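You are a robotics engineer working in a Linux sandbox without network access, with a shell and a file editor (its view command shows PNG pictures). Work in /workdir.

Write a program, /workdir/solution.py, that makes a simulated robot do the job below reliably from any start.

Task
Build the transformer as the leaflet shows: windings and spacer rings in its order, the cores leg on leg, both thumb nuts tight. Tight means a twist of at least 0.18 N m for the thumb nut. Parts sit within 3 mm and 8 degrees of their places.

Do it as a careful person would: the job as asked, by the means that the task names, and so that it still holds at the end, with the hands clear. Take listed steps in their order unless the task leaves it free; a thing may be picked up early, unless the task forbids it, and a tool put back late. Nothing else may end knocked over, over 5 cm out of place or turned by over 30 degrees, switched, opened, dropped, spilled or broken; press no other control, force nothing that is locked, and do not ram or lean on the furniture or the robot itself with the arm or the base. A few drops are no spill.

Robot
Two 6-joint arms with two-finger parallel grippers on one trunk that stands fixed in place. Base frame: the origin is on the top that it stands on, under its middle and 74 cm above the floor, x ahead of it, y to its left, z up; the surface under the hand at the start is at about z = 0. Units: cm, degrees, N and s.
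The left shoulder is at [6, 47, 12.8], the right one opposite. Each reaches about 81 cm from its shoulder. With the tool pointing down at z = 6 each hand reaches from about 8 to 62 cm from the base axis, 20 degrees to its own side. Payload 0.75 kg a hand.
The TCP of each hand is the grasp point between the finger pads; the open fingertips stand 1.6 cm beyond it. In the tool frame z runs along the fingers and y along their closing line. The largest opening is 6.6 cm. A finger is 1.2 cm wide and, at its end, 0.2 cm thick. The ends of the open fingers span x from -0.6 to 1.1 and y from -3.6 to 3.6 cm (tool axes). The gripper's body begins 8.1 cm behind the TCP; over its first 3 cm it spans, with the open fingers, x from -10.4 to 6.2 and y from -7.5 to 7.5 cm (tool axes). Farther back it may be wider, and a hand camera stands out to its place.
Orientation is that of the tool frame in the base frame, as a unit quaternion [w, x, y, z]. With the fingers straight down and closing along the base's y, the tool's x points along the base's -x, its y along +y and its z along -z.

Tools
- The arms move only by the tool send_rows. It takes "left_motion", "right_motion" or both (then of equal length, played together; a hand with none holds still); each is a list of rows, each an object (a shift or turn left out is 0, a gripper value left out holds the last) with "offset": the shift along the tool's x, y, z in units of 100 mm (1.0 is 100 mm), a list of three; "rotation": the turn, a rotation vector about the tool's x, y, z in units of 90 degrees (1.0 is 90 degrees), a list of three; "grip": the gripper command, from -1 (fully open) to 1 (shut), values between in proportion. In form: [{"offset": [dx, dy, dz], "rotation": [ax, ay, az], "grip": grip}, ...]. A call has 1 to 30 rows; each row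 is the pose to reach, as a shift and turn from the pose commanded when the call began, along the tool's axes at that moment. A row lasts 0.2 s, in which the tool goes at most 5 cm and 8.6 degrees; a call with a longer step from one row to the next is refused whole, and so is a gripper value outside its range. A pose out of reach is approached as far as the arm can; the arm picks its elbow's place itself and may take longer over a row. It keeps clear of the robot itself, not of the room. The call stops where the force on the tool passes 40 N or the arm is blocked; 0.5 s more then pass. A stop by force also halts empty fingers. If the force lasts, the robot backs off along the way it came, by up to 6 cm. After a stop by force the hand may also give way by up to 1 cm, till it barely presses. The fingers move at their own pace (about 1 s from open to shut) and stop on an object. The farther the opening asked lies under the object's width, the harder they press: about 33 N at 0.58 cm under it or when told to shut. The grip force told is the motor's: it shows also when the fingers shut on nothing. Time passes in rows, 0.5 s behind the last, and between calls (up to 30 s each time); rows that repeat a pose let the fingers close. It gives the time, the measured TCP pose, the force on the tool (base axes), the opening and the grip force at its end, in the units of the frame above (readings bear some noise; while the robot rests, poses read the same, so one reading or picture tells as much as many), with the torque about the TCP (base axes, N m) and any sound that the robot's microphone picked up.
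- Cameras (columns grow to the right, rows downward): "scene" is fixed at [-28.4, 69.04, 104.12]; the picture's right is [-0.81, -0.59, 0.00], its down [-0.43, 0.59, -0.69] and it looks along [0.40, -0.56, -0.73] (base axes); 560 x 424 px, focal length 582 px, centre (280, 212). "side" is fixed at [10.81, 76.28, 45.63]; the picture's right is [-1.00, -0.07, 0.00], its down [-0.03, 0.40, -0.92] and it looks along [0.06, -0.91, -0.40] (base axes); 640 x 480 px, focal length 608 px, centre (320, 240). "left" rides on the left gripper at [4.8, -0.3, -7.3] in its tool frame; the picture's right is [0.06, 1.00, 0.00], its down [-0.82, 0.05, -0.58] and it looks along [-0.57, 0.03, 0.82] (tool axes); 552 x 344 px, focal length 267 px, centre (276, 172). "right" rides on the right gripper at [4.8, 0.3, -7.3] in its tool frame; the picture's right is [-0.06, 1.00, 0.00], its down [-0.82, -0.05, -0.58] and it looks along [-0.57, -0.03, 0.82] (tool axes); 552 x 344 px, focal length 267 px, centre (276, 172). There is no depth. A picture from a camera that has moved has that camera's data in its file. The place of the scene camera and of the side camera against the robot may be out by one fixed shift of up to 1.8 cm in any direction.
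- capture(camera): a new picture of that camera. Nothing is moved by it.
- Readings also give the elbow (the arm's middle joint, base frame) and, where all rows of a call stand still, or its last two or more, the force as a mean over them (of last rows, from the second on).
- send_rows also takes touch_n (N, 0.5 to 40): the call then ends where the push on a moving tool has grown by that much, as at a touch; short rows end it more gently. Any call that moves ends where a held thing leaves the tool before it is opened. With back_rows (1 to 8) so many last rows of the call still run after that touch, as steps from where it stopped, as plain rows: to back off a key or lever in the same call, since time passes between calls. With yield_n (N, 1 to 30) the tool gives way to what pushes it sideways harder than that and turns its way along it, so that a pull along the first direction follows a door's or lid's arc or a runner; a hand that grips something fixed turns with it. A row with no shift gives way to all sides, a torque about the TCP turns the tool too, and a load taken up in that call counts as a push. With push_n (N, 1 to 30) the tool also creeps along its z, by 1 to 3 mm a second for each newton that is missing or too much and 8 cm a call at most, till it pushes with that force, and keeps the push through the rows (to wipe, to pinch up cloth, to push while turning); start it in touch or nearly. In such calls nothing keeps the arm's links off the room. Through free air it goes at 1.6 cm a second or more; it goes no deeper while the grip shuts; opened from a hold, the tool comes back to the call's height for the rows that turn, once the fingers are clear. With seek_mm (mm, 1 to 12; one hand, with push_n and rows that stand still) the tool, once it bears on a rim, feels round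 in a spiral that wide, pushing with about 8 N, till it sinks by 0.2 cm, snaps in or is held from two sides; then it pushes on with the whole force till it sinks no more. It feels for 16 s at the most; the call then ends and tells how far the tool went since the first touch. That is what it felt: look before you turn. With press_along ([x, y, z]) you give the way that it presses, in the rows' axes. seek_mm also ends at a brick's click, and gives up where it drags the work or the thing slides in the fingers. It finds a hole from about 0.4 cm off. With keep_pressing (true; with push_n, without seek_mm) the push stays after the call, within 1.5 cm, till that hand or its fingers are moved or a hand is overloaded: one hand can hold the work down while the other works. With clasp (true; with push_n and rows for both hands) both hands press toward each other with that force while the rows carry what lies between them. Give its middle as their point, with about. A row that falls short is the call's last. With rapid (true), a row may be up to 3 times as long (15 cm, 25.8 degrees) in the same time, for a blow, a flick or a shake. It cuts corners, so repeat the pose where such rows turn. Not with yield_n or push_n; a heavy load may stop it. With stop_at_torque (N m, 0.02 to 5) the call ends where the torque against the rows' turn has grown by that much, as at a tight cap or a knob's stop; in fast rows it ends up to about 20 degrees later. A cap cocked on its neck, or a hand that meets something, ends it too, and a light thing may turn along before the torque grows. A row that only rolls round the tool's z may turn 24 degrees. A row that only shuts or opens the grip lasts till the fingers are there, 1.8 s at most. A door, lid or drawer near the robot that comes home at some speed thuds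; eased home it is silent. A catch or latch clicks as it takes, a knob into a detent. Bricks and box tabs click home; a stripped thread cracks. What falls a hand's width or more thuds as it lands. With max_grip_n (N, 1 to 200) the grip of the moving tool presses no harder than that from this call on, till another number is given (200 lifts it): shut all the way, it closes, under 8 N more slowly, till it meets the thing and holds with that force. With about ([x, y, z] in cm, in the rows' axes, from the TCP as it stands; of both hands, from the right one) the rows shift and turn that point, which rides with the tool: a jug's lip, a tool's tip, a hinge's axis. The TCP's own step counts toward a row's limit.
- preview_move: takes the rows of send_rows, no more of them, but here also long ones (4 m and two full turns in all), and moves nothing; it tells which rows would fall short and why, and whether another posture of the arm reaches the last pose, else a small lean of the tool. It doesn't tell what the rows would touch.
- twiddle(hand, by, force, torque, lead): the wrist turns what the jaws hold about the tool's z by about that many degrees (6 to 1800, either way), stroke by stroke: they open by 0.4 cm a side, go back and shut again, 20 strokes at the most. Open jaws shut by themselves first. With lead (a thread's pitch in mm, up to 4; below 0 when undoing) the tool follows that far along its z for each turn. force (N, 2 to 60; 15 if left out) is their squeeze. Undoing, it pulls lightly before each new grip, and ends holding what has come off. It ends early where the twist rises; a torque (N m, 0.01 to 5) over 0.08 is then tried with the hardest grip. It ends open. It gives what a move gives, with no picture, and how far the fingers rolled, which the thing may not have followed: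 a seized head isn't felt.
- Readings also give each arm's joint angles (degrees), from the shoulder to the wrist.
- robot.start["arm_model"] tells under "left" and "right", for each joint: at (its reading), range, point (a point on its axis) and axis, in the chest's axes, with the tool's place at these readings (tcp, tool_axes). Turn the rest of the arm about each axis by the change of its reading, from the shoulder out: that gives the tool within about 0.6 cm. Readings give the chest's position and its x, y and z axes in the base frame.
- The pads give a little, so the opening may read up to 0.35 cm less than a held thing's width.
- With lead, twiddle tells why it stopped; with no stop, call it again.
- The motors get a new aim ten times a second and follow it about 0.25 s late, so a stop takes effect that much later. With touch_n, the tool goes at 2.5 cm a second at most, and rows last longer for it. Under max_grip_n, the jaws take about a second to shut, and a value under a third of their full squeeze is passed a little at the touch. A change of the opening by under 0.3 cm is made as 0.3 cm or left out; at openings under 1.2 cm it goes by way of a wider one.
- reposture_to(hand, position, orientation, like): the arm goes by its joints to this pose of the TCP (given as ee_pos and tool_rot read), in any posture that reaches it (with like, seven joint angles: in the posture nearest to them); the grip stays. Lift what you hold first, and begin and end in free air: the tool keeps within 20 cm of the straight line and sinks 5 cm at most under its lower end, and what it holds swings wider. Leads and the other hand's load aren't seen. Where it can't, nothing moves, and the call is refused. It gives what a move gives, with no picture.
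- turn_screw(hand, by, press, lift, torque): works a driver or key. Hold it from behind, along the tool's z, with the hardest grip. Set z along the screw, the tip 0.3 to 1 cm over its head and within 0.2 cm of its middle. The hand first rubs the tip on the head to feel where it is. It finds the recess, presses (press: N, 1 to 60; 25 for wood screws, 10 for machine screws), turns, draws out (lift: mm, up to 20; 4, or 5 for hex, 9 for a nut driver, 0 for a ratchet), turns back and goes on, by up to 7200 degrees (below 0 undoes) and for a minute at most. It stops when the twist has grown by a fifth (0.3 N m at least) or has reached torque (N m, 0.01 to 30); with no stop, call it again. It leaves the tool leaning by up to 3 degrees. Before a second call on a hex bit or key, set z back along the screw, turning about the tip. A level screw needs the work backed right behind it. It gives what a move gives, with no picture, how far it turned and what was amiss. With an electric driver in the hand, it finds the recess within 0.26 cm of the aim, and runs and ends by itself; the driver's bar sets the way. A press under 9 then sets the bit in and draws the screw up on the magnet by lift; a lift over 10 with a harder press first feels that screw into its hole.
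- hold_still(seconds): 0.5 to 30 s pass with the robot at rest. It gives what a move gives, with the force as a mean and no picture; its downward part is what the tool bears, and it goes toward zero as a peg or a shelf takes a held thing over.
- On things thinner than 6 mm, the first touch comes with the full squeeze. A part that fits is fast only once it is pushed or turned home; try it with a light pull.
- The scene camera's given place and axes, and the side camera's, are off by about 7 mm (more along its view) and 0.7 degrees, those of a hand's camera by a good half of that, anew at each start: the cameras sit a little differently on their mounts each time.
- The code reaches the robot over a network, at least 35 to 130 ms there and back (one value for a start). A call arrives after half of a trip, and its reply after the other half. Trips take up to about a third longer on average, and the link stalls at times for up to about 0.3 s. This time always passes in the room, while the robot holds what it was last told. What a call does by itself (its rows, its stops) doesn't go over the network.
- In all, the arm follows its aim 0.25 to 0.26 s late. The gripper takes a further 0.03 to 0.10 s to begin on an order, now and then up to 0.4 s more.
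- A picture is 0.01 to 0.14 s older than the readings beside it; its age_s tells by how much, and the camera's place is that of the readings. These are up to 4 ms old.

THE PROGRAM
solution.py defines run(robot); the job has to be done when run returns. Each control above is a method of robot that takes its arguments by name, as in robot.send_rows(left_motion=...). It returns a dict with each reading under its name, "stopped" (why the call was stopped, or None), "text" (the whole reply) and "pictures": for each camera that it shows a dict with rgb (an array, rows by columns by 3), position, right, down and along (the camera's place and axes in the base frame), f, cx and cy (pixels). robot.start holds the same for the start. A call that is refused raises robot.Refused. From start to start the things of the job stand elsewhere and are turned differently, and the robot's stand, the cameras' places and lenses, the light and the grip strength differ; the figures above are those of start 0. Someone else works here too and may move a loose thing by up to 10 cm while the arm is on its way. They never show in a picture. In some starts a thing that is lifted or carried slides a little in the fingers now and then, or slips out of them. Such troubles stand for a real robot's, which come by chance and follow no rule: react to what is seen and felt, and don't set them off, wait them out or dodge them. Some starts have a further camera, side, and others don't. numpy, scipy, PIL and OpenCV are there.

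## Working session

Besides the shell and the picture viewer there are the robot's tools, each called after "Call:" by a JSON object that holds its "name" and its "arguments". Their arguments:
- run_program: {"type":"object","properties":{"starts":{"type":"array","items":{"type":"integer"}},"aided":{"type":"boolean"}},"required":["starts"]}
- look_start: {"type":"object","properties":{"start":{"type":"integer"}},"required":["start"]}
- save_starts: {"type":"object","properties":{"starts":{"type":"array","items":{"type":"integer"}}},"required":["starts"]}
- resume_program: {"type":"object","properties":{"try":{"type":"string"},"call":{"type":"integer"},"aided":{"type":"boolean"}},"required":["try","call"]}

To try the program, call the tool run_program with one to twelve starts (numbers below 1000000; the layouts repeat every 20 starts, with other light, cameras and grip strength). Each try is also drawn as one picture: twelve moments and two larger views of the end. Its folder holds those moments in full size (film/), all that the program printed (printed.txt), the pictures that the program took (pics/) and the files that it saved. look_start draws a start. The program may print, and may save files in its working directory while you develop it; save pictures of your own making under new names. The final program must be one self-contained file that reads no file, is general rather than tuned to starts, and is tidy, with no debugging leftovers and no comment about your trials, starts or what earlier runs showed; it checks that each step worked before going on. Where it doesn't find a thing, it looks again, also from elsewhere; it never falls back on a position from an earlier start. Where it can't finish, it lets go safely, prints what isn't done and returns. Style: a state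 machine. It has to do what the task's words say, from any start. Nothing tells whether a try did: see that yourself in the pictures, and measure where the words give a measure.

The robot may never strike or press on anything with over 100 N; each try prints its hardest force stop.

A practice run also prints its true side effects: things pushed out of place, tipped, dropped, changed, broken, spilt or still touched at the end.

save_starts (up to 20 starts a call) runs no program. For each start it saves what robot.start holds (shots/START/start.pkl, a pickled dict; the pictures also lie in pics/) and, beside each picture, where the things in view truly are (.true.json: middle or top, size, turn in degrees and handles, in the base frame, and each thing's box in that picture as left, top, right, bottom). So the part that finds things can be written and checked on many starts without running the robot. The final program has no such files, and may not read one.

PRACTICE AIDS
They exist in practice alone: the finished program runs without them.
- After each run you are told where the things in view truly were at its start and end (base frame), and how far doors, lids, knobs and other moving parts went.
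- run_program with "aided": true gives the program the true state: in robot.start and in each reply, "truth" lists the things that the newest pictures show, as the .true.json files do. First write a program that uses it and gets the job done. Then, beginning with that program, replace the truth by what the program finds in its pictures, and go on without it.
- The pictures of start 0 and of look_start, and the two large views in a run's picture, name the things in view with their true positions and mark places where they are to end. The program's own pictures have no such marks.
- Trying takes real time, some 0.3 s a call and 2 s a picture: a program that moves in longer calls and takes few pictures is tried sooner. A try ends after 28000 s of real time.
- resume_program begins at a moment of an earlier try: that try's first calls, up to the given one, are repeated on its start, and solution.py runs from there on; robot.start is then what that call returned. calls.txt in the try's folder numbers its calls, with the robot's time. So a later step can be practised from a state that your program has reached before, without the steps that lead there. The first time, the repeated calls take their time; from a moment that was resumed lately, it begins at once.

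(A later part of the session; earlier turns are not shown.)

View /workdir/dev/a.png

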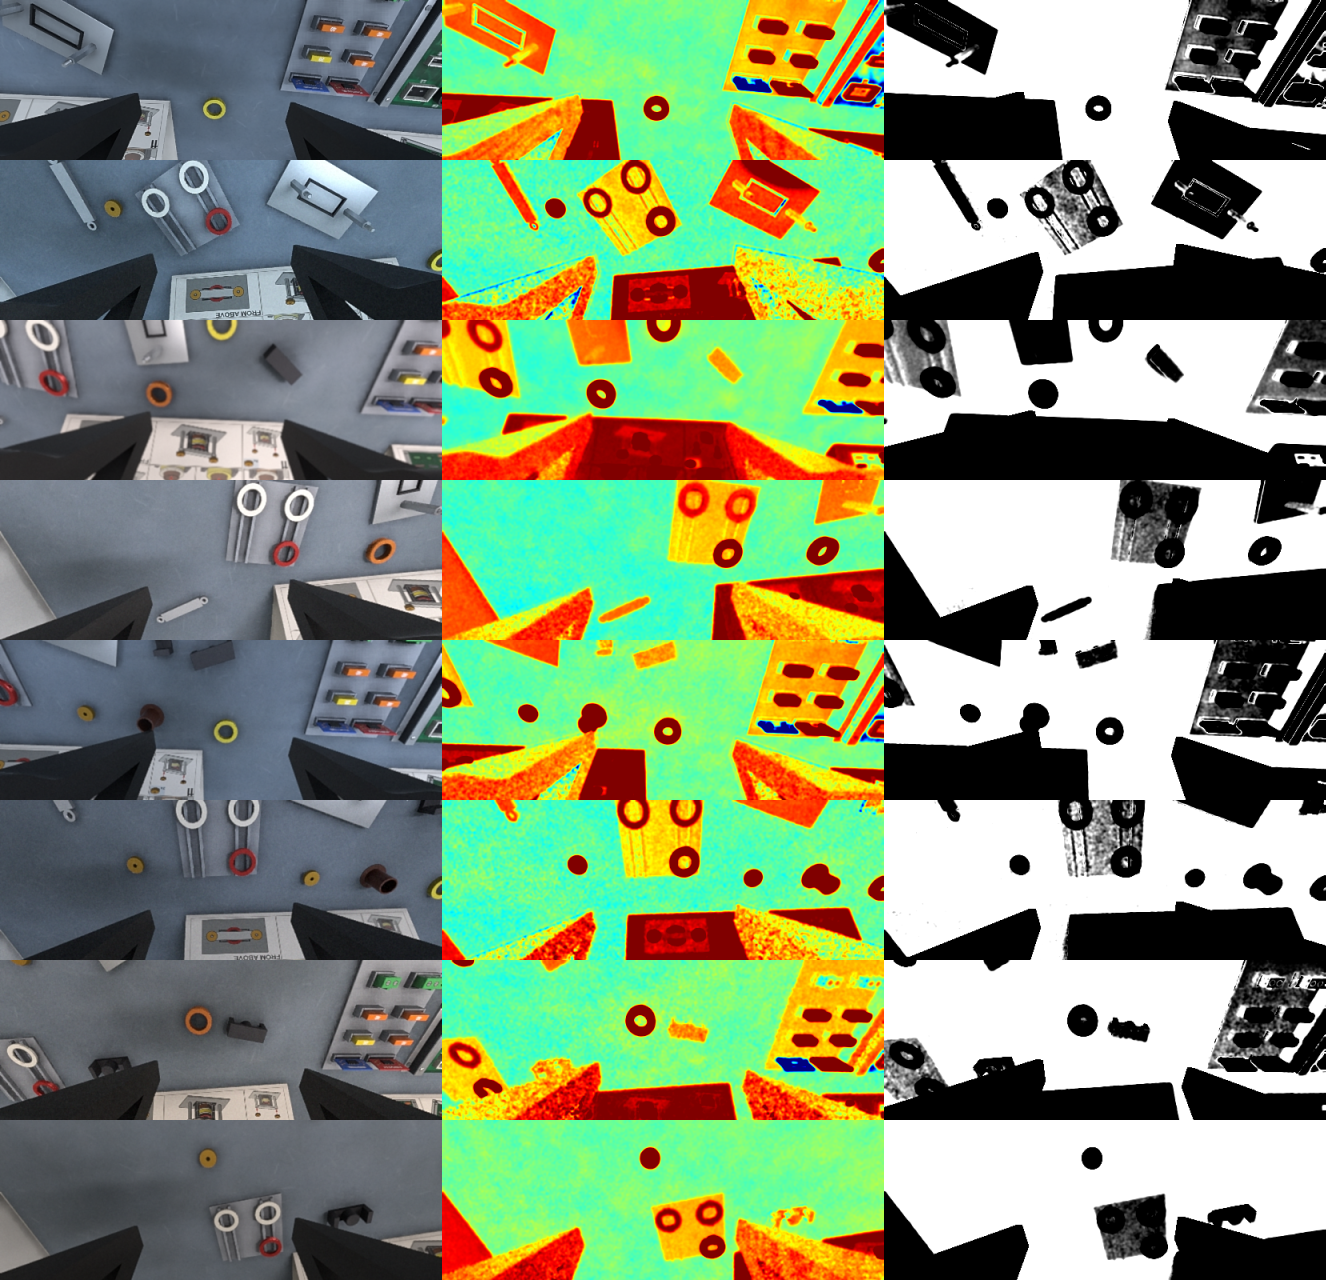

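```bash
cd /workdir && ls src dev && wc -l src/*.py && cat src/a_geom.py src/b_arm.py
```

```text
dev:
a.png
an1.py
b.png
base.py
cal0.pkl
cal1.pkl
cal10.pkl
cal11.pkl
cal12.pkl
cal13.pkl
cal14.pkl
cal15.pkl
cal16.pkl
cal17.pkl
cal18.pkl
cal19.pkl
cal2.pkl
cal3.pkl
cal4.pkl
cal5.pkl
cal6.pkl
cal7.pkl
cal8.pkl
cal9.pkl
data.py
fing.pkl
fing.py
fit_clamp_bar.pkl
fit_coil_former.pkl
fit_ferrite_core.pkl
fit_red_winding.pkl
fit_spacer_ring.pkl
fit_taped_winding.pkl
fit_thumb_nut.pkl
fit_transformer_base.pkl
g_bar_c.png
g_base_t.png
g_core_f.png
g_former_c.png
g_nut_t.png
g_ring_s.png
g_winding_r.png
g_winding_t.png
geo.py
kerr.py
kfit.py
kin.py
lib.py
mont.py
mot.py
plot.py
shapes.py
trk.py

src:
a_geom.py
b_arm.py
c_shapes.py
d_eye.py
e_calib.py
f_find.py
z_dev.py
  106 src/a_geom.py
  219 src/b_arm.py
  163 src/c_shapes.py
  225 src/d_eye.py
   48 src/e_calib.py
  140 src/f_find.py
    9 src/z_dev.py
  910 total
import collections
import copy
import functools
import itertools
import math

import cv2
import numpy as np
from scipy.spatial.transform import Rotation

DEG = math.pi / 180
DOWN = np.diag([-1.0, 1.0, -1.0])
UP = np.array([0.0, 0.0, 1.0])


# ---------------------------------------------------------------- rigid motions

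def rot(v):
    angle = math.sqrt(v[0] ** 2 + v[1] ** 2 + v[2] ** 2)
    if angle < 1e-12:
        return np.eye(3)
    k = np.array([[0, -v[2], v[1]], [v[2], 0, -v[0]], [-v[1], v[0], 0]]) / angle
    return np.eye(3) + math.sin(angle) * k + (1 - math.cos(angle)) * k @ k


def rot_x(a):
    return rot([a, 0, 0])


def rot_y(a):
    return rot([0, a, 0])


def rot_z(a):
    return rot([0, 0, a])


def rotvec(R):
    return Rotation.from_matrix(R).as_rotvec()


def pose(R=None, p=(0, 0, 0)):
    T = np.eye(4)
    if R is not None:
        T[:3, :3] = R
    T[:3, 3] = p
    return T


def inv(T):
    return pose(T[:3, :3].T, -T[:3, :3].T @ T[:3, 3])


def apply(T, points):
    return np.asarray(points) @ T[:3, :3].T + T[:3, 3]


def twist(x):
    return pose(rot(x[3:6]), x[:3])


def untwist(T):
    return np.r_[T[:3, 3], rotvec(T[:3, :3])]


def shifted(T, by):
    return pose(T[:3, :3], T[:3, 3] + by)


def at_height(T, z):
    return pose(T[:3, :3], (T[0, 3], T[1, 3], z))


def yaw_of(T):
    return math.atan2(-T[0, 1], T[1, 1])


def wrap(angle, period=2 * math.pi):
    return (angle + period / 2) % period - period / 2


def lean(T):
    return math.acos(min(1.0, abs(T[2, 2])))


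def flat(v):
    return math.hypot(v[0], v[1])


def apart(A, B):
    return flat(A[:3, 3] - B[:3, 3])


def info(*sigmas):
    """Information matrix of a pose from three spreads in cm and three in degrees."""
    return np.diag((np.array(sigmas, float) * [1, 1, 1, DEG, DEG, DEG]) ** -2)


def hand_pose(p, yaw=0.0, pitch=0.0):
    return pose(rot_z(yaw) @ DOWN @ rot_y(pitch), p)


class Trouble(Exception):
    """A step did not work out; the state machine decides what to do about it."""


# ---------------------------------------------------------------- the arms

JOINTS = [0, 1, 3, 4, 5, 6]
UPPER, OFFSET, FORE, HAND = 30.0, 5.955, 30.0, 19.98
SUBSETS = [np.array(s) for s in itertools.product((False, True), repeat=6)][1:]


class Chain:
    """Nominal kinematics of one arm."""

    def __init__(self, model, chest):
        self.sign = -np.sign(model['axis'][0][2])
        self.shoulder = np.array(model['point'][1]) + np.round(chest, 1)
        limits = np.array(model['range'])[JOINTS] * DEG
        self.low, self.high = limits[:, 0], limits[:, 1]
        wrist = [OFFSET, 0, UPPER + FORE]
        self.points = self.shoulder + np.array(
            [[0, 0, 0], [0, 0, 0], [OFFSET, 0, UPPER], wrist, wrist, wrist])
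        self.axes = np.array([[0, 0, -self.sign], [0, 1, 0], [0, 1, 0],
                              [0, 0, -self.sign], [0, 1, 0], [0, 0, -self.sign]], float)

    def links(self, q):
        R, t, points, axes = np.eye(3), np.zeros(3), [], []
        for point, axis, angle in zip(self.points, self.axes, q):
            points.append(R @ point + t)
            axes.append(R @ axis)
            turn = rot(axis * angle)
            t = t + R @ (point - turn @ point)
            R = R @ turn
        return pose(R, points[5] + HAND * R[:, 2]), np.array(points), np.array(axes)

    def forward(self, q):
        return self.links(q)[0]

    def jacobian(self, q, point):
        _, points, axes = self.links(q)
        return np.vstack([np.cross(axes, point - points).T, axes.T])

    def weights(self, q):
        """Rough gravity torque on each joint, N m."""
        T, points, axes = self.links(q)
        masses = [(points[1] + points[2]) / 2, (points[2] + points[4]) / 2, points[4] + 9 * T[:3, 2]]
        torque = np.zeros(6)
        for joint, first in ((1, 0), (2, 1), (3, 2), (4, 2)):
            arm = sum(m - points[joint] for m in masses[first:])
            torque[joint] = 0.09 * (arm[0] * axes[joint, 1] - arm[1] * axes[joint, 0])
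        return torque

    def inverse(self, T):
        wrist = T[:3, 3] - HAND * T[:3, 2] - self.shoulder
        azimuth, radius = math.atan2(wrist[1], wrist[0]), flat(wrist)
        upper, bend = math.hypot(OFFSET, UPPER), math.atan2(OFFSET, UPPER)
        cosine = (wrist @ wrist - upper ** 2 - FORE ** 2) / (2 * upper * FORE)
        elbow = math.acos(max(-1.0, min(1.0, cosine)))
        lift = (math.atan2(radius, wrist[2]) - bend
                - math.atan2(FORE * math.sin(elbow), upper + FORE * math.cos(elbow)))
        M = (rot_z(azimuth) @ rot_y(lift + elbow + bend)).T @ T[:3, :3]
        return np.array([-self.sign * azimuth, lift, elbow + bend,
                         -self.sign * math.atan2(M[1, 2], M[0, 2]),
                         math.acos(max(-1.0, min(1.0, M[2, 2]))),
                         -self.sign * math.atan2(M[2, 1], -M[2, 0])])

    def allows(self, q, elbow=30 * DEG, margin=8 * DEG):
        swung_out = (UPPER * math.sin(q[1]) + OFFSET * math.cos(q[1])) * -math.sin(q[0])
        return bool((q > self.low + margin).all() and (q < self.high - margin).all() and swung_out < 2
                    and elbow < q[2] < 160 * DEG and q[4] > 15 * DEG and abs(q[3]) < 80 * DEG)


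class Arm:
    """One arm. Poses are true tool poses: the readings corrected by the calibration.

    A joint only follows once its command leads it by enough to beat its friction.
    That lead is learnt for each joint and direction and added to every command.
    """

    SCATTER = np.array([0.06, 0.15, 0.15, 0.1, 0.15, 0.12]) * DEG
    DRIFT = np.array([[3, 1], [20, 10], [15, 5], [8, 1], [8, 1], [4, 1]]) / 1000

    def __init__(self, robot, side):
        self.robot, self.side = robot, side
        self.chain = Chain(robot.start['arm_model'][side], robot.start['chest position'])
        self.errors = np.zeros(10)
        self.band = np.array([[0, 0.19], [-0.5, 1.1], [0, 0.4], [0, 0.17], [0, 0.2], [0, 0.17]]) * DEG
        self.doubt = (self.DRIFT * 30 * DEG)[:, :, None] ** 2 * np.eye(2)
        self.read(robot.start)
        self.command = self.reading.copy()
        self.mount = np.eye(4)

    def read(self, reply):
        w, x, y, z = reply[self.side + '_tool_rot']
        self.reply = reply
        self.width = reply[self.side + '_width']
        self.note(pose(Rotation.from_quat([x, y, z, w]).as_matrix(), reply[self.side + '_ee_pos']))

    def note(self, reading):
        self.reading, self.q = reading, self.chain.inverse(reading)

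    def correction(self, q):
        return self.errors[:6] + np.r_[0, self.errors[6:], 0] * self.chain.weights(q)

    def true_pose(self, q):
        return self.chain.forward(q + self.correction(q))

    @property
    def tool(self):
        return self.true_pose(self.q)

    def joints_for(self, T):
        q = self.chain.inverse(T)
        return q - self.correction(q)

    def reaches(self, T, **limits):
        return (self.chain.allows(self.chain.inverse(T), **{**limits, 'margin': 0})
                and self.chain.allows(self.joints_for(T), **limits))

    def rows_to(self, targets):
        rows = []
        for T in targets:
            step = untwist(inv(self.command) @ T)
            rows.append({'offset': (step[:3] / 10).tolist(), 'rotation': (step[3:] / (90 * DEG)).tolist()})
        return rows

    def take(self, reply, command):
        """Books a reply; tells whether the move ran to its end."""
        self.read(reply)
        lost = untwist(inv(command) @ self.reading)
        cut = bool(reply['stopped']) or 'out of reach' in reply['text']
        astray = np.linalg.norm(lost[:3]) > 5 or np.linalg.norm(lost[3:]) > 10 * DEG
        self.command = self.reading.copy() if cut or astray else command
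        log_move(self, reply, cut, astray)  #DEV
        return not cut

    def send(self, commands, grip=None, **options):
        """Plays joint commands as rows, split where a step would be too long."""
        targets, last = [], self.command
        for q in commands:
            T = self.chain.forward(q)
            step = untwist(inv(last) @ T)
            parts = max(1, math.ceil(np.linalg.norm(step[:3]) / 4.8), math.ceil(np.linalg.norm(step[3:]) / (8.3 * DEG)))
            targets += [last @ twist(step * k / parts) for k in range(1, parts + 1)]
            last = T
        for first in range(0, len(targets), 30):
            chunk = targets[first:first + 30]
            rows = self.rows_to(chunk)
            if grip is not None:
                rows[0]['grip'] = grip
            if not self.take(self.robot.send_rows(**{self.side + '_motion': rows}, **options), chunk[-1]):
                return False
        return True

    def play(self, path, learn=True, rest=1, **options):
        """Follows a path of joint angles, each joint with the lead of its direction."""
        start, commands, heading = self.q, [], np.zeros(6)
        for before, q in zip([start] + path, path):
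            heading = np.where(np.abs(q - before) > 1e-5, np.sign(q - before), heading)
            commands.append(q + self.band[:, 0] + heading * self.band[:, 1])
        self.doubt += (self.DRIFT * np.abs(path[-1] - start).max())[:, :, None] ** 2 * np.eye(2)
        if not self.send(commands + commands[-1:] * rest, **options):
            return False
        for j in np.flatnonzero(heading) if learn else ():
            H = np.array([1, heading[j]])
            gain = self.doubt[j] @ H / (H @ self.doubt[j] @ H + self.SCATTER[j] ** 2)
            self.band[j] += gain * (commands[-1][j] - self.q[j] - H @ self.band[j])
            self.doubt[j] += (0.1 * self.SCATTER[j]) ** 2 * np.eye(2) - np.outer(gain, H @ self.doubt[j])
        self.band[:, 1] = np.clip(self.band[:, 1], 0.05 * DEG, 2.5 * DEG)
        return True

    def line(self, start, goal, step):
        """Joint path along a straight line; the wrist rolls the way that its range allows."""
        first, last = self.joints_for(start), self.joints_for(goal)
        turn = yaw_of(goal) - yaw_of(start)
        rolled = self.chain.sign * ((last[5] - first[5]) - (last[0] - first[0]))
        turn = rolled + wrap(turn - rolled)
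        tilt = rotvec((rot_z(turn) @ start[:3, :3]).T @ goal[:3, :3])
        way = goal[:3, 3] - start[:3, 3]
        count = max(1, math.ceil(np.linalg.norm(way) / step),
                    math.ceil((abs(turn) + np.linalg.norm(tilt)) / (7.5 * DEG)))
        return [self.joints_for(pose(rot_z(turn * s) @ start[:3, :3] @ rot(tilt * s), start[:3, 3] + way * s))
                for s in np.arange(1, count + 1) / count]

    def move(self, *goals, step=3.0, **options):
        path = []
        for start, goal in zip((self.tool,) + goals, goals):
            path += self.line(start, goal, step)
        if not self.play(path, **options):
            raise Trouble('the %s arm was stopped on its way' % self.side)

    def miss(self, goal, point):
        tool = self.tool
        return np.r_[apply(goal, point) - apply(tool, point), rotvec(goal[:3, :3] @ tool[:3, :3].T)]

    def settle(self, goal, point=(0, 0, 1.5), side=0.04, height=0.12, tilt=1.0, yaw=0.6, tries=8):
        """Brings a point of the tool onto its goal, each time with the joints that do it best."""
        scale = 1 / np.array([side, side, height, tilt * DEG, tilt * DEG, yaw * DEG])
        for attempt in range(tries + 1):
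            error = self.miss(goal, point) * scale
            if max(flat(error), abs(error[2]), flat(error[3:]), abs(error[5])) < 1:
                return True
            if attempt == tries:
                return False
            J = self.chain.jacobian(self.q + self.correction(self.q), apply(self.tool, point)) * scale[:, None]
            best, change = np.inf, np.zeros(6)
            for used in SUBSETS:
                A = J[:, used]
                dq = np.linalg.solve(A.T @ A + 1e-3 * np.eye(used.sum()), A.T @ error)
                cost = np.sum((error - A @ dq) ** 2) + np.sum((A * self.SCATTER[used]) ** 2)
                if cost < best:
                    best, change = cost, np.zeros(6)
                    change[used] = dq
            if not self.play([self.q + change]):
                raise Trouble('the %s arm was stopped while settling' % self.side)

    def grip(self, opening, force=None):
        """Sets the fingers to an opening in cm; the arm holds still."""
        row = {'grip': float(np.clip(1 - opening / 3.3, -1, 1))}
        options = {'max_grip_n': force} if force else {}
        self.take(self.robot.send_rows(**{self.side + '_motion': [row] * 3}, **options), self.command)
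```

```bash
cd /workdir && cat src/c_shapes.py src/d_eye.py
```

```text
# ---------------------------------------------------------------- shapes of the things (cm)

class Shape:
    """A body of prisms and tubes, with sample points on its edges. Its origin is at its foot."""

    def __init__(self, name, size, colour=None, bore=None, step=0.22):
        self.name, self.colour, self.bore, self.step = name, colour, bore, step
        self.length, self.width, self.height = size[0] / 2, size[1] / 2, size[2]
        self.is_round = bore is not None
        self.prisms, self.tubes = [], []
        self.points, self.tangents = np.zeros((0, 3)), np.zeros((0, 3))

    def outside(self, x, y):
        """How far points lie outside the footprint."""
        if self.is_round:
            return np.hypot(x, y) - self.width
        return np.maximum(np.abs(x) - self.length, np.abs(y) - self.width)

    def add_edge(self, points, tangents):
        self.points = np.vstack([self.points, points])
        self.tangents = np.vstack([self.tangents, tangents])

    def line(self, a, b):
        a, b = np.array(a, float), np.array(b, float)
        length = np.linalg.norm(b - a)
        n = max(2, round(length / self.step))
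        self.add_edge(a + np.outer((np.arange(n) + 0.5) / n, b - a), np.tile((b - a) / length, (n, 1)))

    def outline(self, corners):
        for k, corner in enumerate(corners):
            self.line(corners[k - 1], corner)

    def cage(self, first, second):
        self.outline(first)
        self.outline(second)
        for a, b in zip(first, second):
            self.line(a, b)

    def prism(self, corners, z0, z1, material=1, edges=True):
        corners = np.array(corners, float)
        sides = np.roll(corners, -1, 0) - corners
        normals = np.c_[sides[:, 1], -sides[:, 0]] / np.linalg.norm(sides, axis=1)[:, None]
        walls = np.c_[normals, np.zeros(len(normals)), (normals * corners).sum(1)]
        self.prisms.append((np.r_[walls, [[0, 0, 1, z1], [0, 0, -1, -z0]]], material))
        if edges:
            self.cage([(*c, z0) for c in corners], [(*c, z1) for c in corners])

    def box(self, xs, ys, zs, material=1, edges=False):
        (x0, x1), (y0, y1) = sorted(xs), sorted(ys)
        self.prism([(x0, y0), (x1, y0), (x1, y1), (x0, y1)], *sorted(zs), material, edges)

    def tube(self, x, inner, outer, z0, z1, material=1, rims=(0, 1)):
        self.tubes.append((x, inner, outer, z0, z1, material))
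        for z, r in itertools.product([(z0, z1)[k] for k in rims], (inner, outer)):
            if r:
                a = np.linspace(0, 2 * math.pi, max(16, round(2 * math.pi * r / self.step)), endpoint=False)
                self.add_edge(np.c_[x + r * np.cos(a), r * np.sin(a), np.full(len(a), z)],
                              np.c_[-np.sin(a), np.cos(a), 0 * a])

    def edges(self, eye):
        """Edge points and their tangents, with the flanks of the tubes as seen from eye."""
        points, tangents = [self.points], [self.tangents]
        for x, _, r, z0, z1, _ in self.tubes:
            n, to_eye = max(1, round((z1 - z0) / self.step)), eye[:2] - (x, 0)
            for side in (-1, 1):
                a = math.atan2(to_eye[1], to_eye[0]) + side * math.acos(min(1.0, r / (flat(to_eye) + 1e-9)))
                heights = z0 + (np.arange(n) + 0.5) / n * (z1 - z0)
                points.append(np.c_[np.full(n, x + r * math.cos(a)), np.full(n, r * math.sin(a)), heights])
                tangents.append(np.tile(UP, (n, 1)))
        return np.vstack(points), np.vstack(tangents)

    def cast(self, T, rays):
        """Depth and material that camera rays meet, the shape standing at T in the camera's frame."""
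        eye, rays = inv(T)[:3, 3], rays @ T[:3, :3]
        depth, met = np.full(len(rays), np.inf), np.zeros(len(rays), int)

        def note(enter, leave, material):
            nearer = (enter < leave) & (enter < depth)
            depth[nearer], met[nearer] = enter[nearer], material

        with np.errstate(divide='ignore', invalid='ignore'):
            for planes, material in self.prisms:
                slope = planes[:, :3] @ rays.T + 1e-12
                t = (planes[:, 3] - planes[:, :3] @ eye)[:, None] / slope
                note(np.where(slope < 0, t, 0).max(0), np.where(slope > 0, t, np.inf).min(0), material)
            for x, inner, outer, z0, z1, material in self.tubes:
                origin, level = eye[:2] - (x, 0), rays[:, 0] ** 2 + rays[:, 1] ** 2 + 1e-12
                middle = -(rays[:, :2] @ origin) / level
                square = middle ** 2 - origin @ origin / level
                ends = (np.array([[z0], [z1]]) - eye[2]) / rays[:, 2]
                half, bore = np.sqrt(square + outer ** 2 / level), np.sqrt(square + inner ** 2 / level)
                enter = np.maximum(np.maximum(ends.min(0), middle - half), 0)
                enter = np.where(np.abs(enter - middle) < bore, middle + bore, enter)
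                note(enter, np.minimum(ends.max(0), middle + half), material)
        return depth, met


PLATE_TOP, POCKET_TOP, STUD_X, PILLAR_TOP, STUD_TOP, REST_TOP = 0.8, 1.3, 5.0, 7.08, 8.78, 1.4
YOKE, FLANGE = 0.8, 0.17


def rectangle(x, y, z):
    return [(-x, -y, z), (x, -y, z), (x, y, z), (-x, y, z)]


def base_shape():
    shape = Shape('base', (14.34, 8.33, STUD_TOP), step=0.3)
    shape.box((-7.17, 7.17), (-4.165, 4.165), (PLATE_TOP - 0.01, PLATE_TOP))
    shape.outline(rectangle(7.17, 4.165, PLATE_TOP))
    for x, y in ((3.075, 1.18), (3.425, 1.52)):
        shape.cage(rectangle(x, y, PLATE_TOP), rectangle(x, y, POCKET_TOP))
    for s in (-1, 1):
        shape.box((s * 3.075, s * 3.425), (-1.52, 1.52), (PLATE_TOP, POCKET_TOP), 2)
        shape.box((-3.425, 3.425), (s * 1.18, s * 1.52), (PLATE_TOP, POCKET_TOP), 2)
        hexagon = [(s * STUD_X + 0.577 * math.cos(k * 60 * DEG), 0.577 * math.sin(k * 60 * DEG)) for k in range(6)]
        shape.prism(hexagon, PLATE_TOP, PILLAR_TOP, 3)
        shape.tube(s * STUD_X, 0, 0.29, PILLAR_TOP, STUD_TOP - 0.1, 3, ())
        shape.tube(s * STUD_X, 0, 0.2, STUD_TOP - 0.1, STUD_TOP, 3, (1,))
    return shape


def core_shape(name, legs_up):
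    shape = Shape(name, (6, 2.194, 3.08), 'dark')
    foot, yoke, leg, top = [z if legs_up else 3.08 - z for z in (0, YOKE, 2.96, 3.08)]
    shape.box((-3, 3), (-1.097, 1.097), (foot, yoke))
    for s in (-1, 1):
        shape.box((s * 2.275, s * 3), (-1.097, 1.097), (yoke, top))
    shape.tube(0, 0, 1.078, *sorted((yoke, leg)))
    side = [(-3, foot), (3, foot), (3, top), (2.275, top), (2.275, yoke), (-2.275, yoke), (-2.275, top), (-3, top)]
    shape.cage([(x, -1.097, z) for x, z in side], [(x, 1.097, z) for x, z in side])
    return shape


def former_shape():
    shape = Shape('coil former', (4.2, 4.2, 4.4), 'brown', 0)
    shape.tube(0, 1.125, 1.36, FLANGE, 4.4)
    shape.tube(0, 1.125, 2.1, 0, FLANGE)
    return shape


def ring_shape(name, colour, height, inner=1.41, outer=2.1):
    shape = Shape(name, (2 * outer, 2 * outer, height), colour, inner)
    shape.tube(0, inner, outer, 0.02, height - min(0.08, 0.1 * height))
    return shape


def bar_shape():
    shape = Shape('clamp bar', (11.5, 1.96, 0.9), 'bright')
    shape.box((-4.27, 4.27), (-0.98, 0.98), (0, 0.9), edges=True)
    for s in (-1, 1):
        shape.tube(s * STUD_X, 0.4, 0.76, 0, 0.9)
    return shape


BASE, FORMER, BAR = base_shape(), former_shape(), bar_shape()
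LOWER_CORE, UPPER_CORE = core_shape('lower core', True), core_shape('upper core', False)
COPPER = ring_shape('copper winding', 'copper', 1.4)
TAPED = ring_shape('taped winding', 'yellow', 1.1)
RED = ring_shape('red winding', 'red', 0.8)
SPACER = ring_shape('spacer ring', 'bright', 0.4)
NUT = ring_shape('thumb nut', 'brass', 1.3, 0.33, 1.25)


# ---------------------------------------------------------------- seeing with a hand camera

TIP_X, TIP_Z = 0.35, 1.65
FINGER = np.array([[1.576, 1.781, -2.0], [0.847, 0.183, TIP_Z], [0.847, -0.015, TIP_Z],
                   [-0.134, -0.015, TIP_Z], [-1.459, 0.356, -2.0]])
Edges = collections.namedtuple('Edges', 'points pixels normals weights')
Fit = collections.namedtuple('Fit', 'pose information support amount')


def camera_pose(picture):
    u, _, vt = np.linalg.svd(np.c_[picture['right'], picture['down'], picture['along']])
    return pose(u @ vt, picture['position'])


def finger_outline(side, width):
    return (FINGER + [0, width / 2, 0]) * [1, side, 1]


class View:
    """A picture from a hand camera, with the state of its arm."""

    def __init__(self, picture, arm):
        self.arm, self.q, self.width = arm, arm.q, arm.width
        self.rgb, self.f = picture['rgb'], picture['f']
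        self.centre = np.array([picture['cx'], picture['cy']]) - 0.5
        self.image = cv2.GaussianBlur(self.rgb.astype(np.float32), (0, 0), 0.6)
        self.hidden = np.zeros(self.rgb.shape[:2], np.uint8)

    @property
    def camera(self):
        return self.arm.true_pose(self.q) @ self.arm.mount

    def hide_fingers(self):
        drop = 60 if self.width > 6.2 else 30
        for side in (-1, 1):
            outer, *tip, inner = self.project(apply(inv(self.arm.mount), finger_outline(side, self.width)))
            outer = tip[0] + (outer - tip[0]) * drop / (outer[1] - tip[0][1])
            inner = tip[2] + (inner - tip[2]) * 300 / (inner[1] - tip[2][1])
            corners = [outer, *tip, inner, inner + (side * 900, 0), outer + (side * 900, 0)]
            cv2.fillPoly(self.hidden, [np.rint(corners).astype(np.int32)], 1)
        self.hidden = cv2.dilate(self.hidden, np.ones((3, 3), np.uint8))
        return self

    def project(self, points):
        return points[..., :2] / np.maximum(points[..., 2:], 0.1) * self.f + self.centre

    def rays(self, pixels):
        return np.c_[(pixels - self.centre) / self.f, np.ones(len(pixels))]

    def on_level(self, pixels, z):
        camera = self.camera
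        rays = self.rays(np.atleast_2d(pixels)) @ camera[:3, :3].T
        return camera[:3, 3] + rays * ((z - camera[2, 3]) / np.minimum(rays[:, 2:], -0.05))

    def shows(self, pixels):
        rows, columns = self.hidden.shape
        u, v = np.rint(pixels[..., 0]).astype(int), np.rint(pixels[..., 1]).astype(int)
        inside = (u >= 1) & (u < columns - 1) & (v >= 1) & (v < rows - 1)
        return inside & (self.hidden[v * inside, u * inside] == 0)

    def normals(self, T, points, tangents):
        """Pixels of edge points, the edges' normals there and their foreshortening."""
        seen = apply(T, points)
        pixels = self.project(seen)
        along = self.project(seen + 0.01 * tangents @ T[:3, :3].T) - pixels
        length = np.linalg.norm(along, axis=1) + 1e-9
        return pixels, np.c_[along[:, 1], -along[:, 0]] / length[:, None], length * seen[:, 2] / self.f * 100

    def edges(self, shape, T, others=(), gap=2.5):
        """The edge points of a shape at T (camera frame) that nothing hides, and how much each counts."""
        points, tangents = shape.edges(inv(T)[:3, 3])
        pixels, normals, length = self.normals(T, points, tangents)
        depth = apply(T, points)[:, 2]
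        keep = (depth > 1) & (length > 0.25) & self.shows(pixels + gap * normals) & self.shows(pixels - gap * normals)
        points, pixels, normals, length, depth = [a[keep] for a in (points, pixels, normals, length, depth)]
        across = np.array([-gap, -0.15, 0, 0.15, gap])
        rays = self.rays((pixels + across[:, None, None] * normals).reshape(-1, 2))
        reach, met = [a.reshape(5, -1) for a in shape.cast(T, rays)]
        keep = (reach[2] > depth - 0.03) & (met[0] == met[1]) & (met[3] == met[4]) & (met[1] + met[3] > 0)
        for other, at in others:
            keep &= (other.cast(at, rays)[0].reshape(5, -1)[::2] > depth - 0.25).all(0)
        outline = (met[1] != met[3])[keep]
        points, pixels, normals, length, depth = [a[keep] for a in (points, pixels, normals, length, depth)]
        between = pixels[None] - pixels[:, None]
        along = np.abs(between[..., 0] * normals[:, None, 1] - between[..., 1] * normals[:, None, 0])
        beside = np.abs((between * normals[:, None]).sum(2))
        crowded = ((along < 0.6 * shape.step * self.f / depth) & (beside > 0.7) & (beside < 3)
                   & (np.abs(normals @ normals.T) > 0.8)).any(1)
        weights = np.where(outline, np.where(crowded, 0.7, 1.0), np.where(crowded, 0.05, 0.4)) * length
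        return Edges(points, pixels, normals, weights)

    def steps(self, pixels, normals, reach):
        """Where the colour steps along each normal, and how strongly."""
        s = np.arange(-reach - 1, reach + 1.01, 0.5)
        aside = np.array([-1.2, 0, 1.2])[None, :, None, None] * np.c_[-normals[:, 1], normals[:, 0]][:, None, None]
        grid = pixels[:, None, None] + s[None, None, :, None] * normals[:, None, None] + aside
        profile = sample(self.image, grid.reshape(-1, len(s), 2)).reshape(len(pixels), 3, len(s), 3).mean(1)
        slope = np.linalg.norm(profile[:, 2:] - profile[:, :-2], axis=2)
        a, b, c = slope[:, :-2], slope[:, 1:-1], slope[:, 2:]
        peak = (b >= a) & (b > c)
        place = s[2:-2] + np.where(peak, 0.25 * (a - c) / np.minimum(a - 2 * b + c, -1e-6), 0)
        return place, np.where(peak, b / np.sqrt(profile[:, 2:-2].mean(2) + 20), 0)

    def pull(self, T, start, spread, edges, reach):
        """Moves T so that the edge points lie on colour steps, held back towards start by spread."""
        points, pixels, normals, weights = edges
        place, strength = self.steps(pixels, normals, reach)
        merit = strength ** 2 / (strength ** 2 + 0.25) * (strength > 0.2)
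        merit *= np.sqrt(strength / (strength.max(1, keepdims=True) + 1e-9))
        each = np.arange(len(points))
        for softness in reach * np.array([0.6, 0.4, 0.3, 0.25]):
            seen = apply(T, points)
            gaps = place - ((self.project(seen) - pixels) * normals).sum(1)[:, None]
            scores = merit / (1 + (gaps / softness) ** 2) ** 2
            best = scores.argmax(1)
            gap, weight = gaps[each, best], 4 * scores[each, best] * weights
            slope = np.c_[normals, -(normals * seen[:, :2]).sum(1) / seen[:, 2]] * (self.f / seen[:, 2:]) @ T[:3, :3]
            J = np.c_[slope, np.cross(points, slope)]
            information = J.T @ (J * weight[:, None])
            T = T @ twist(np.linalg.solve(information + spread, J.T @ (weight * gap) + spread @ untwist(inv(T) @ start)))
        found = (np.abs(gap) < 1) & (weight > 0)
        return Fit(T, information, weights[found].sum() / weights.sum(), weights.sum())

    def fit(self, shape, T, spread, others=(), reaches=(6, 3.5, 2.5, 2)):
        """Fits a shape's edges to the picture, beginning at T (camera frame)."""
        fit = Fit(T, np.zeros((6, 6)), 0.0, 0.0)
        for reach in reaches:
            edges = self.edges(shape, fit.pose, others)
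            if len(edges.points) < 8:
                return fit._replace(support=0.0, amount=0.0)
            fit = self.pull(fit.pose, T, spread, edges, reach)
        return fit

    def colours(self):
        """How much each pixel looks like each material, judged against the bench's own colour."""
        r, g, b = np.log(self.image / self.arm.bench_colour + 0.03).transpose(2, 0, 1)
        light, warm = np.maximum(r, np.maximum(g, b)), r - b
        hue, vivid = (r - g) / np.maximum(warm, 0.2), ramp(warm, 0.33, 0.58)
        tint = cv2.blur(warm, (3, 3))
        return {
            'yellow': vivid * ramp(hue, 0.34, 0.26),
            'brass': vivid * ramp(hue, 0.41, 0.35),
            'copper': vivid * ramp(hue, 0.33, 0.39) * ramp(hue, 0.72, 0.62),
            'red': vivid * ramp(hue, 0.65, 0.78) * ramp(light, -0.45, -0.2),
            'brown': ramp(r - g, 0.12, 0.24) * ramp(light, 0.1, -0.1) * ramp(hue, 0.4, 0.55),
            'dark': ramp(2.5 * np.clip(tint, 0, 0.1) - light, 0.25, 0.55) * ramp(r - g, 0.24, 0.14),
            'bright': ramp(np.minimum(r, b), -0.1, 0.7) * (1 - vivid),
            'bench': ramp(np.abs(tint), 0.09, 0.05) * ramp(light, -0.75, -0.6) * ramp(light, 0.55, 0.4)}

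    def covered(self, shape, T):
        """A mask of the pixels that a shape at T would cover."""
        mask = np.zeros_like(self.hidden)
        outline = self.project(apply(T, shape.points))
        low = np.maximum(outline.min(0) - 2, 0).astype(int)
        high = np.clip(outline.max(0) + 3, low, mask.shape[::-1]).astype(int)
        pixels = np.mgrid[low[0]:high[0], low[1]:high[1]].reshape(2, -1).T
        mask[pixels[:, 1], pixels[:, 0]] = shape.cast(T, self.rays(pixels))[1] > 0
        return mask

    def mean(self, colour, mask):
        chosen = (mask > 0) & (self.hidden == 0)
        return float(self.colours[colour][chosen].sum() / (chosen.sum() + 3))

    def grain(self):
        """Direction of the colour steps at each pixel, as a doubled angle."""
        image = cv2.GaussianBlur(self.image, (0, 0), 1.1)
        dx, dy = cv2.Sobel(image, cv2.CV_32F, 1, 0) / 8, cv2.Sobel(image, cv2.CV_32F, 0, 1) / 8
        xx, xy, yy = (dx * dx).sum(2), (dx * dy).sum(2), (dy * dy).sum(2)
        return np.dstack([xx - yy, 2 * xy]) * ((1 - self.hidden) / (xx + yy + 0.3 * (image.mean(2) + 20)))[..., None]

    def slide(self, shape, T, reach, others=()):
        """Slides a shape across the picture to where its edges match best."""
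        edges = self.edges(shape, T, others)
        if len(edges.points) < 10:
            return T
        field, size = np.pad(self.grain, ((reach, reach), (reach, reach), (0, 0))), 2 * reach + 1
        score = np.zeros((size, size))
        for (u, v), (a, b), weight in zip(np.rint(edges.pixels).astype(int), edges.normals, edges.weights):
            score += field[v:v + size, u:u + size] @ (weight * np.array([a * a - b * b, 2 * a * b], np.float32))
        v, u = np.unravel_index(score.argmax(), score.shape)
        return shifted(T, np.array([u - reach, v - reach, 0]) * apply(T, edges.points)[:, 2].mean() / self.f)


def sample(image, pixels):
    return cv2.remap(image, pixels.astype(np.float32), None, cv2.INTER_LINEAR, borderMode=cv2.BORDER_REPLICATE)


def ramp(values, zero, one):
    return np.clip((values - zero) / (one - zero), 0, 1)


def grown(mask, by):
    disc = cv2.getStructuringElement(cv2.MORPH_ELLIPSE, (2 * abs(by) + 1,) * 2)
    return (cv2.dilate if by > 0 else cv2.erode)(mask.astype(np.uint8), disc)


def find_mount(views):
    """Finds where the camera really sits on the hand, from the outline of the open fingers."""
    view = copy.copy(views[0])
    view.image = np.median([v.image for v in views], axis=0)
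    points, tangents = [], []
    for side in (-1, 1):
        corners = finger_outline(side, view.width)
        for a, b, shares in ((0, 1, np.linspace(0, 0.94, 20)), (2, 3, np.linspace(0.2, 0.8, 8)),
                             (3, 4, np.linspace(0.06, 1, 20))):
            points.append(corners[a] + np.outer(shares, corners[b] - corners[a]))
            tangents.append(np.tile((corners[a] - corners[b]) * side, (len(shares), 1)))
    points, tangents, T = np.vstack(points), np.vstack(tangents), inv(view.arm.mount)
    normals = view.normals(T, points, tangents)[1]
    shifts = np.array(list(itertools.product(*[np.arange(-r, r + 0.01, 0.1) for r in (1, 1, 2)])))
    pixels = view.project(apply(T, points)[None] + shifts[:, None])
    light = np.log(cv2.GaussianBlur(view.image.mean(2), (0, 0), 1.5) + 10)
    contrast = np.clip(sample(light, pixels + 2.5 * normals) - sample(light, pixels - 2.5 * normals), -0.6, 0.6)
    fit = start = Fit(shifted(T, shifts[contrast.mean(1).argmax()]), None, 0, 0)
    for reach in (5, 3, 2, 2):
        pixels, normals, _ = view.normals(fit.pose, points, tangents)
        edges = Edges(points, pixels, normals, view.shows(pixels + (0, 4)) * 1.0)
        fit = view.pull(fit.pose, start.pose, info(0.3, 0.3, 0.3, 0.25, 0.25, 0.25), edges, reach)
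    if fit.support < 0.7:
        raise Trouble('the %s camera does not see its own fingers' % view.arm.side)
    return inv(fit.pose)
```

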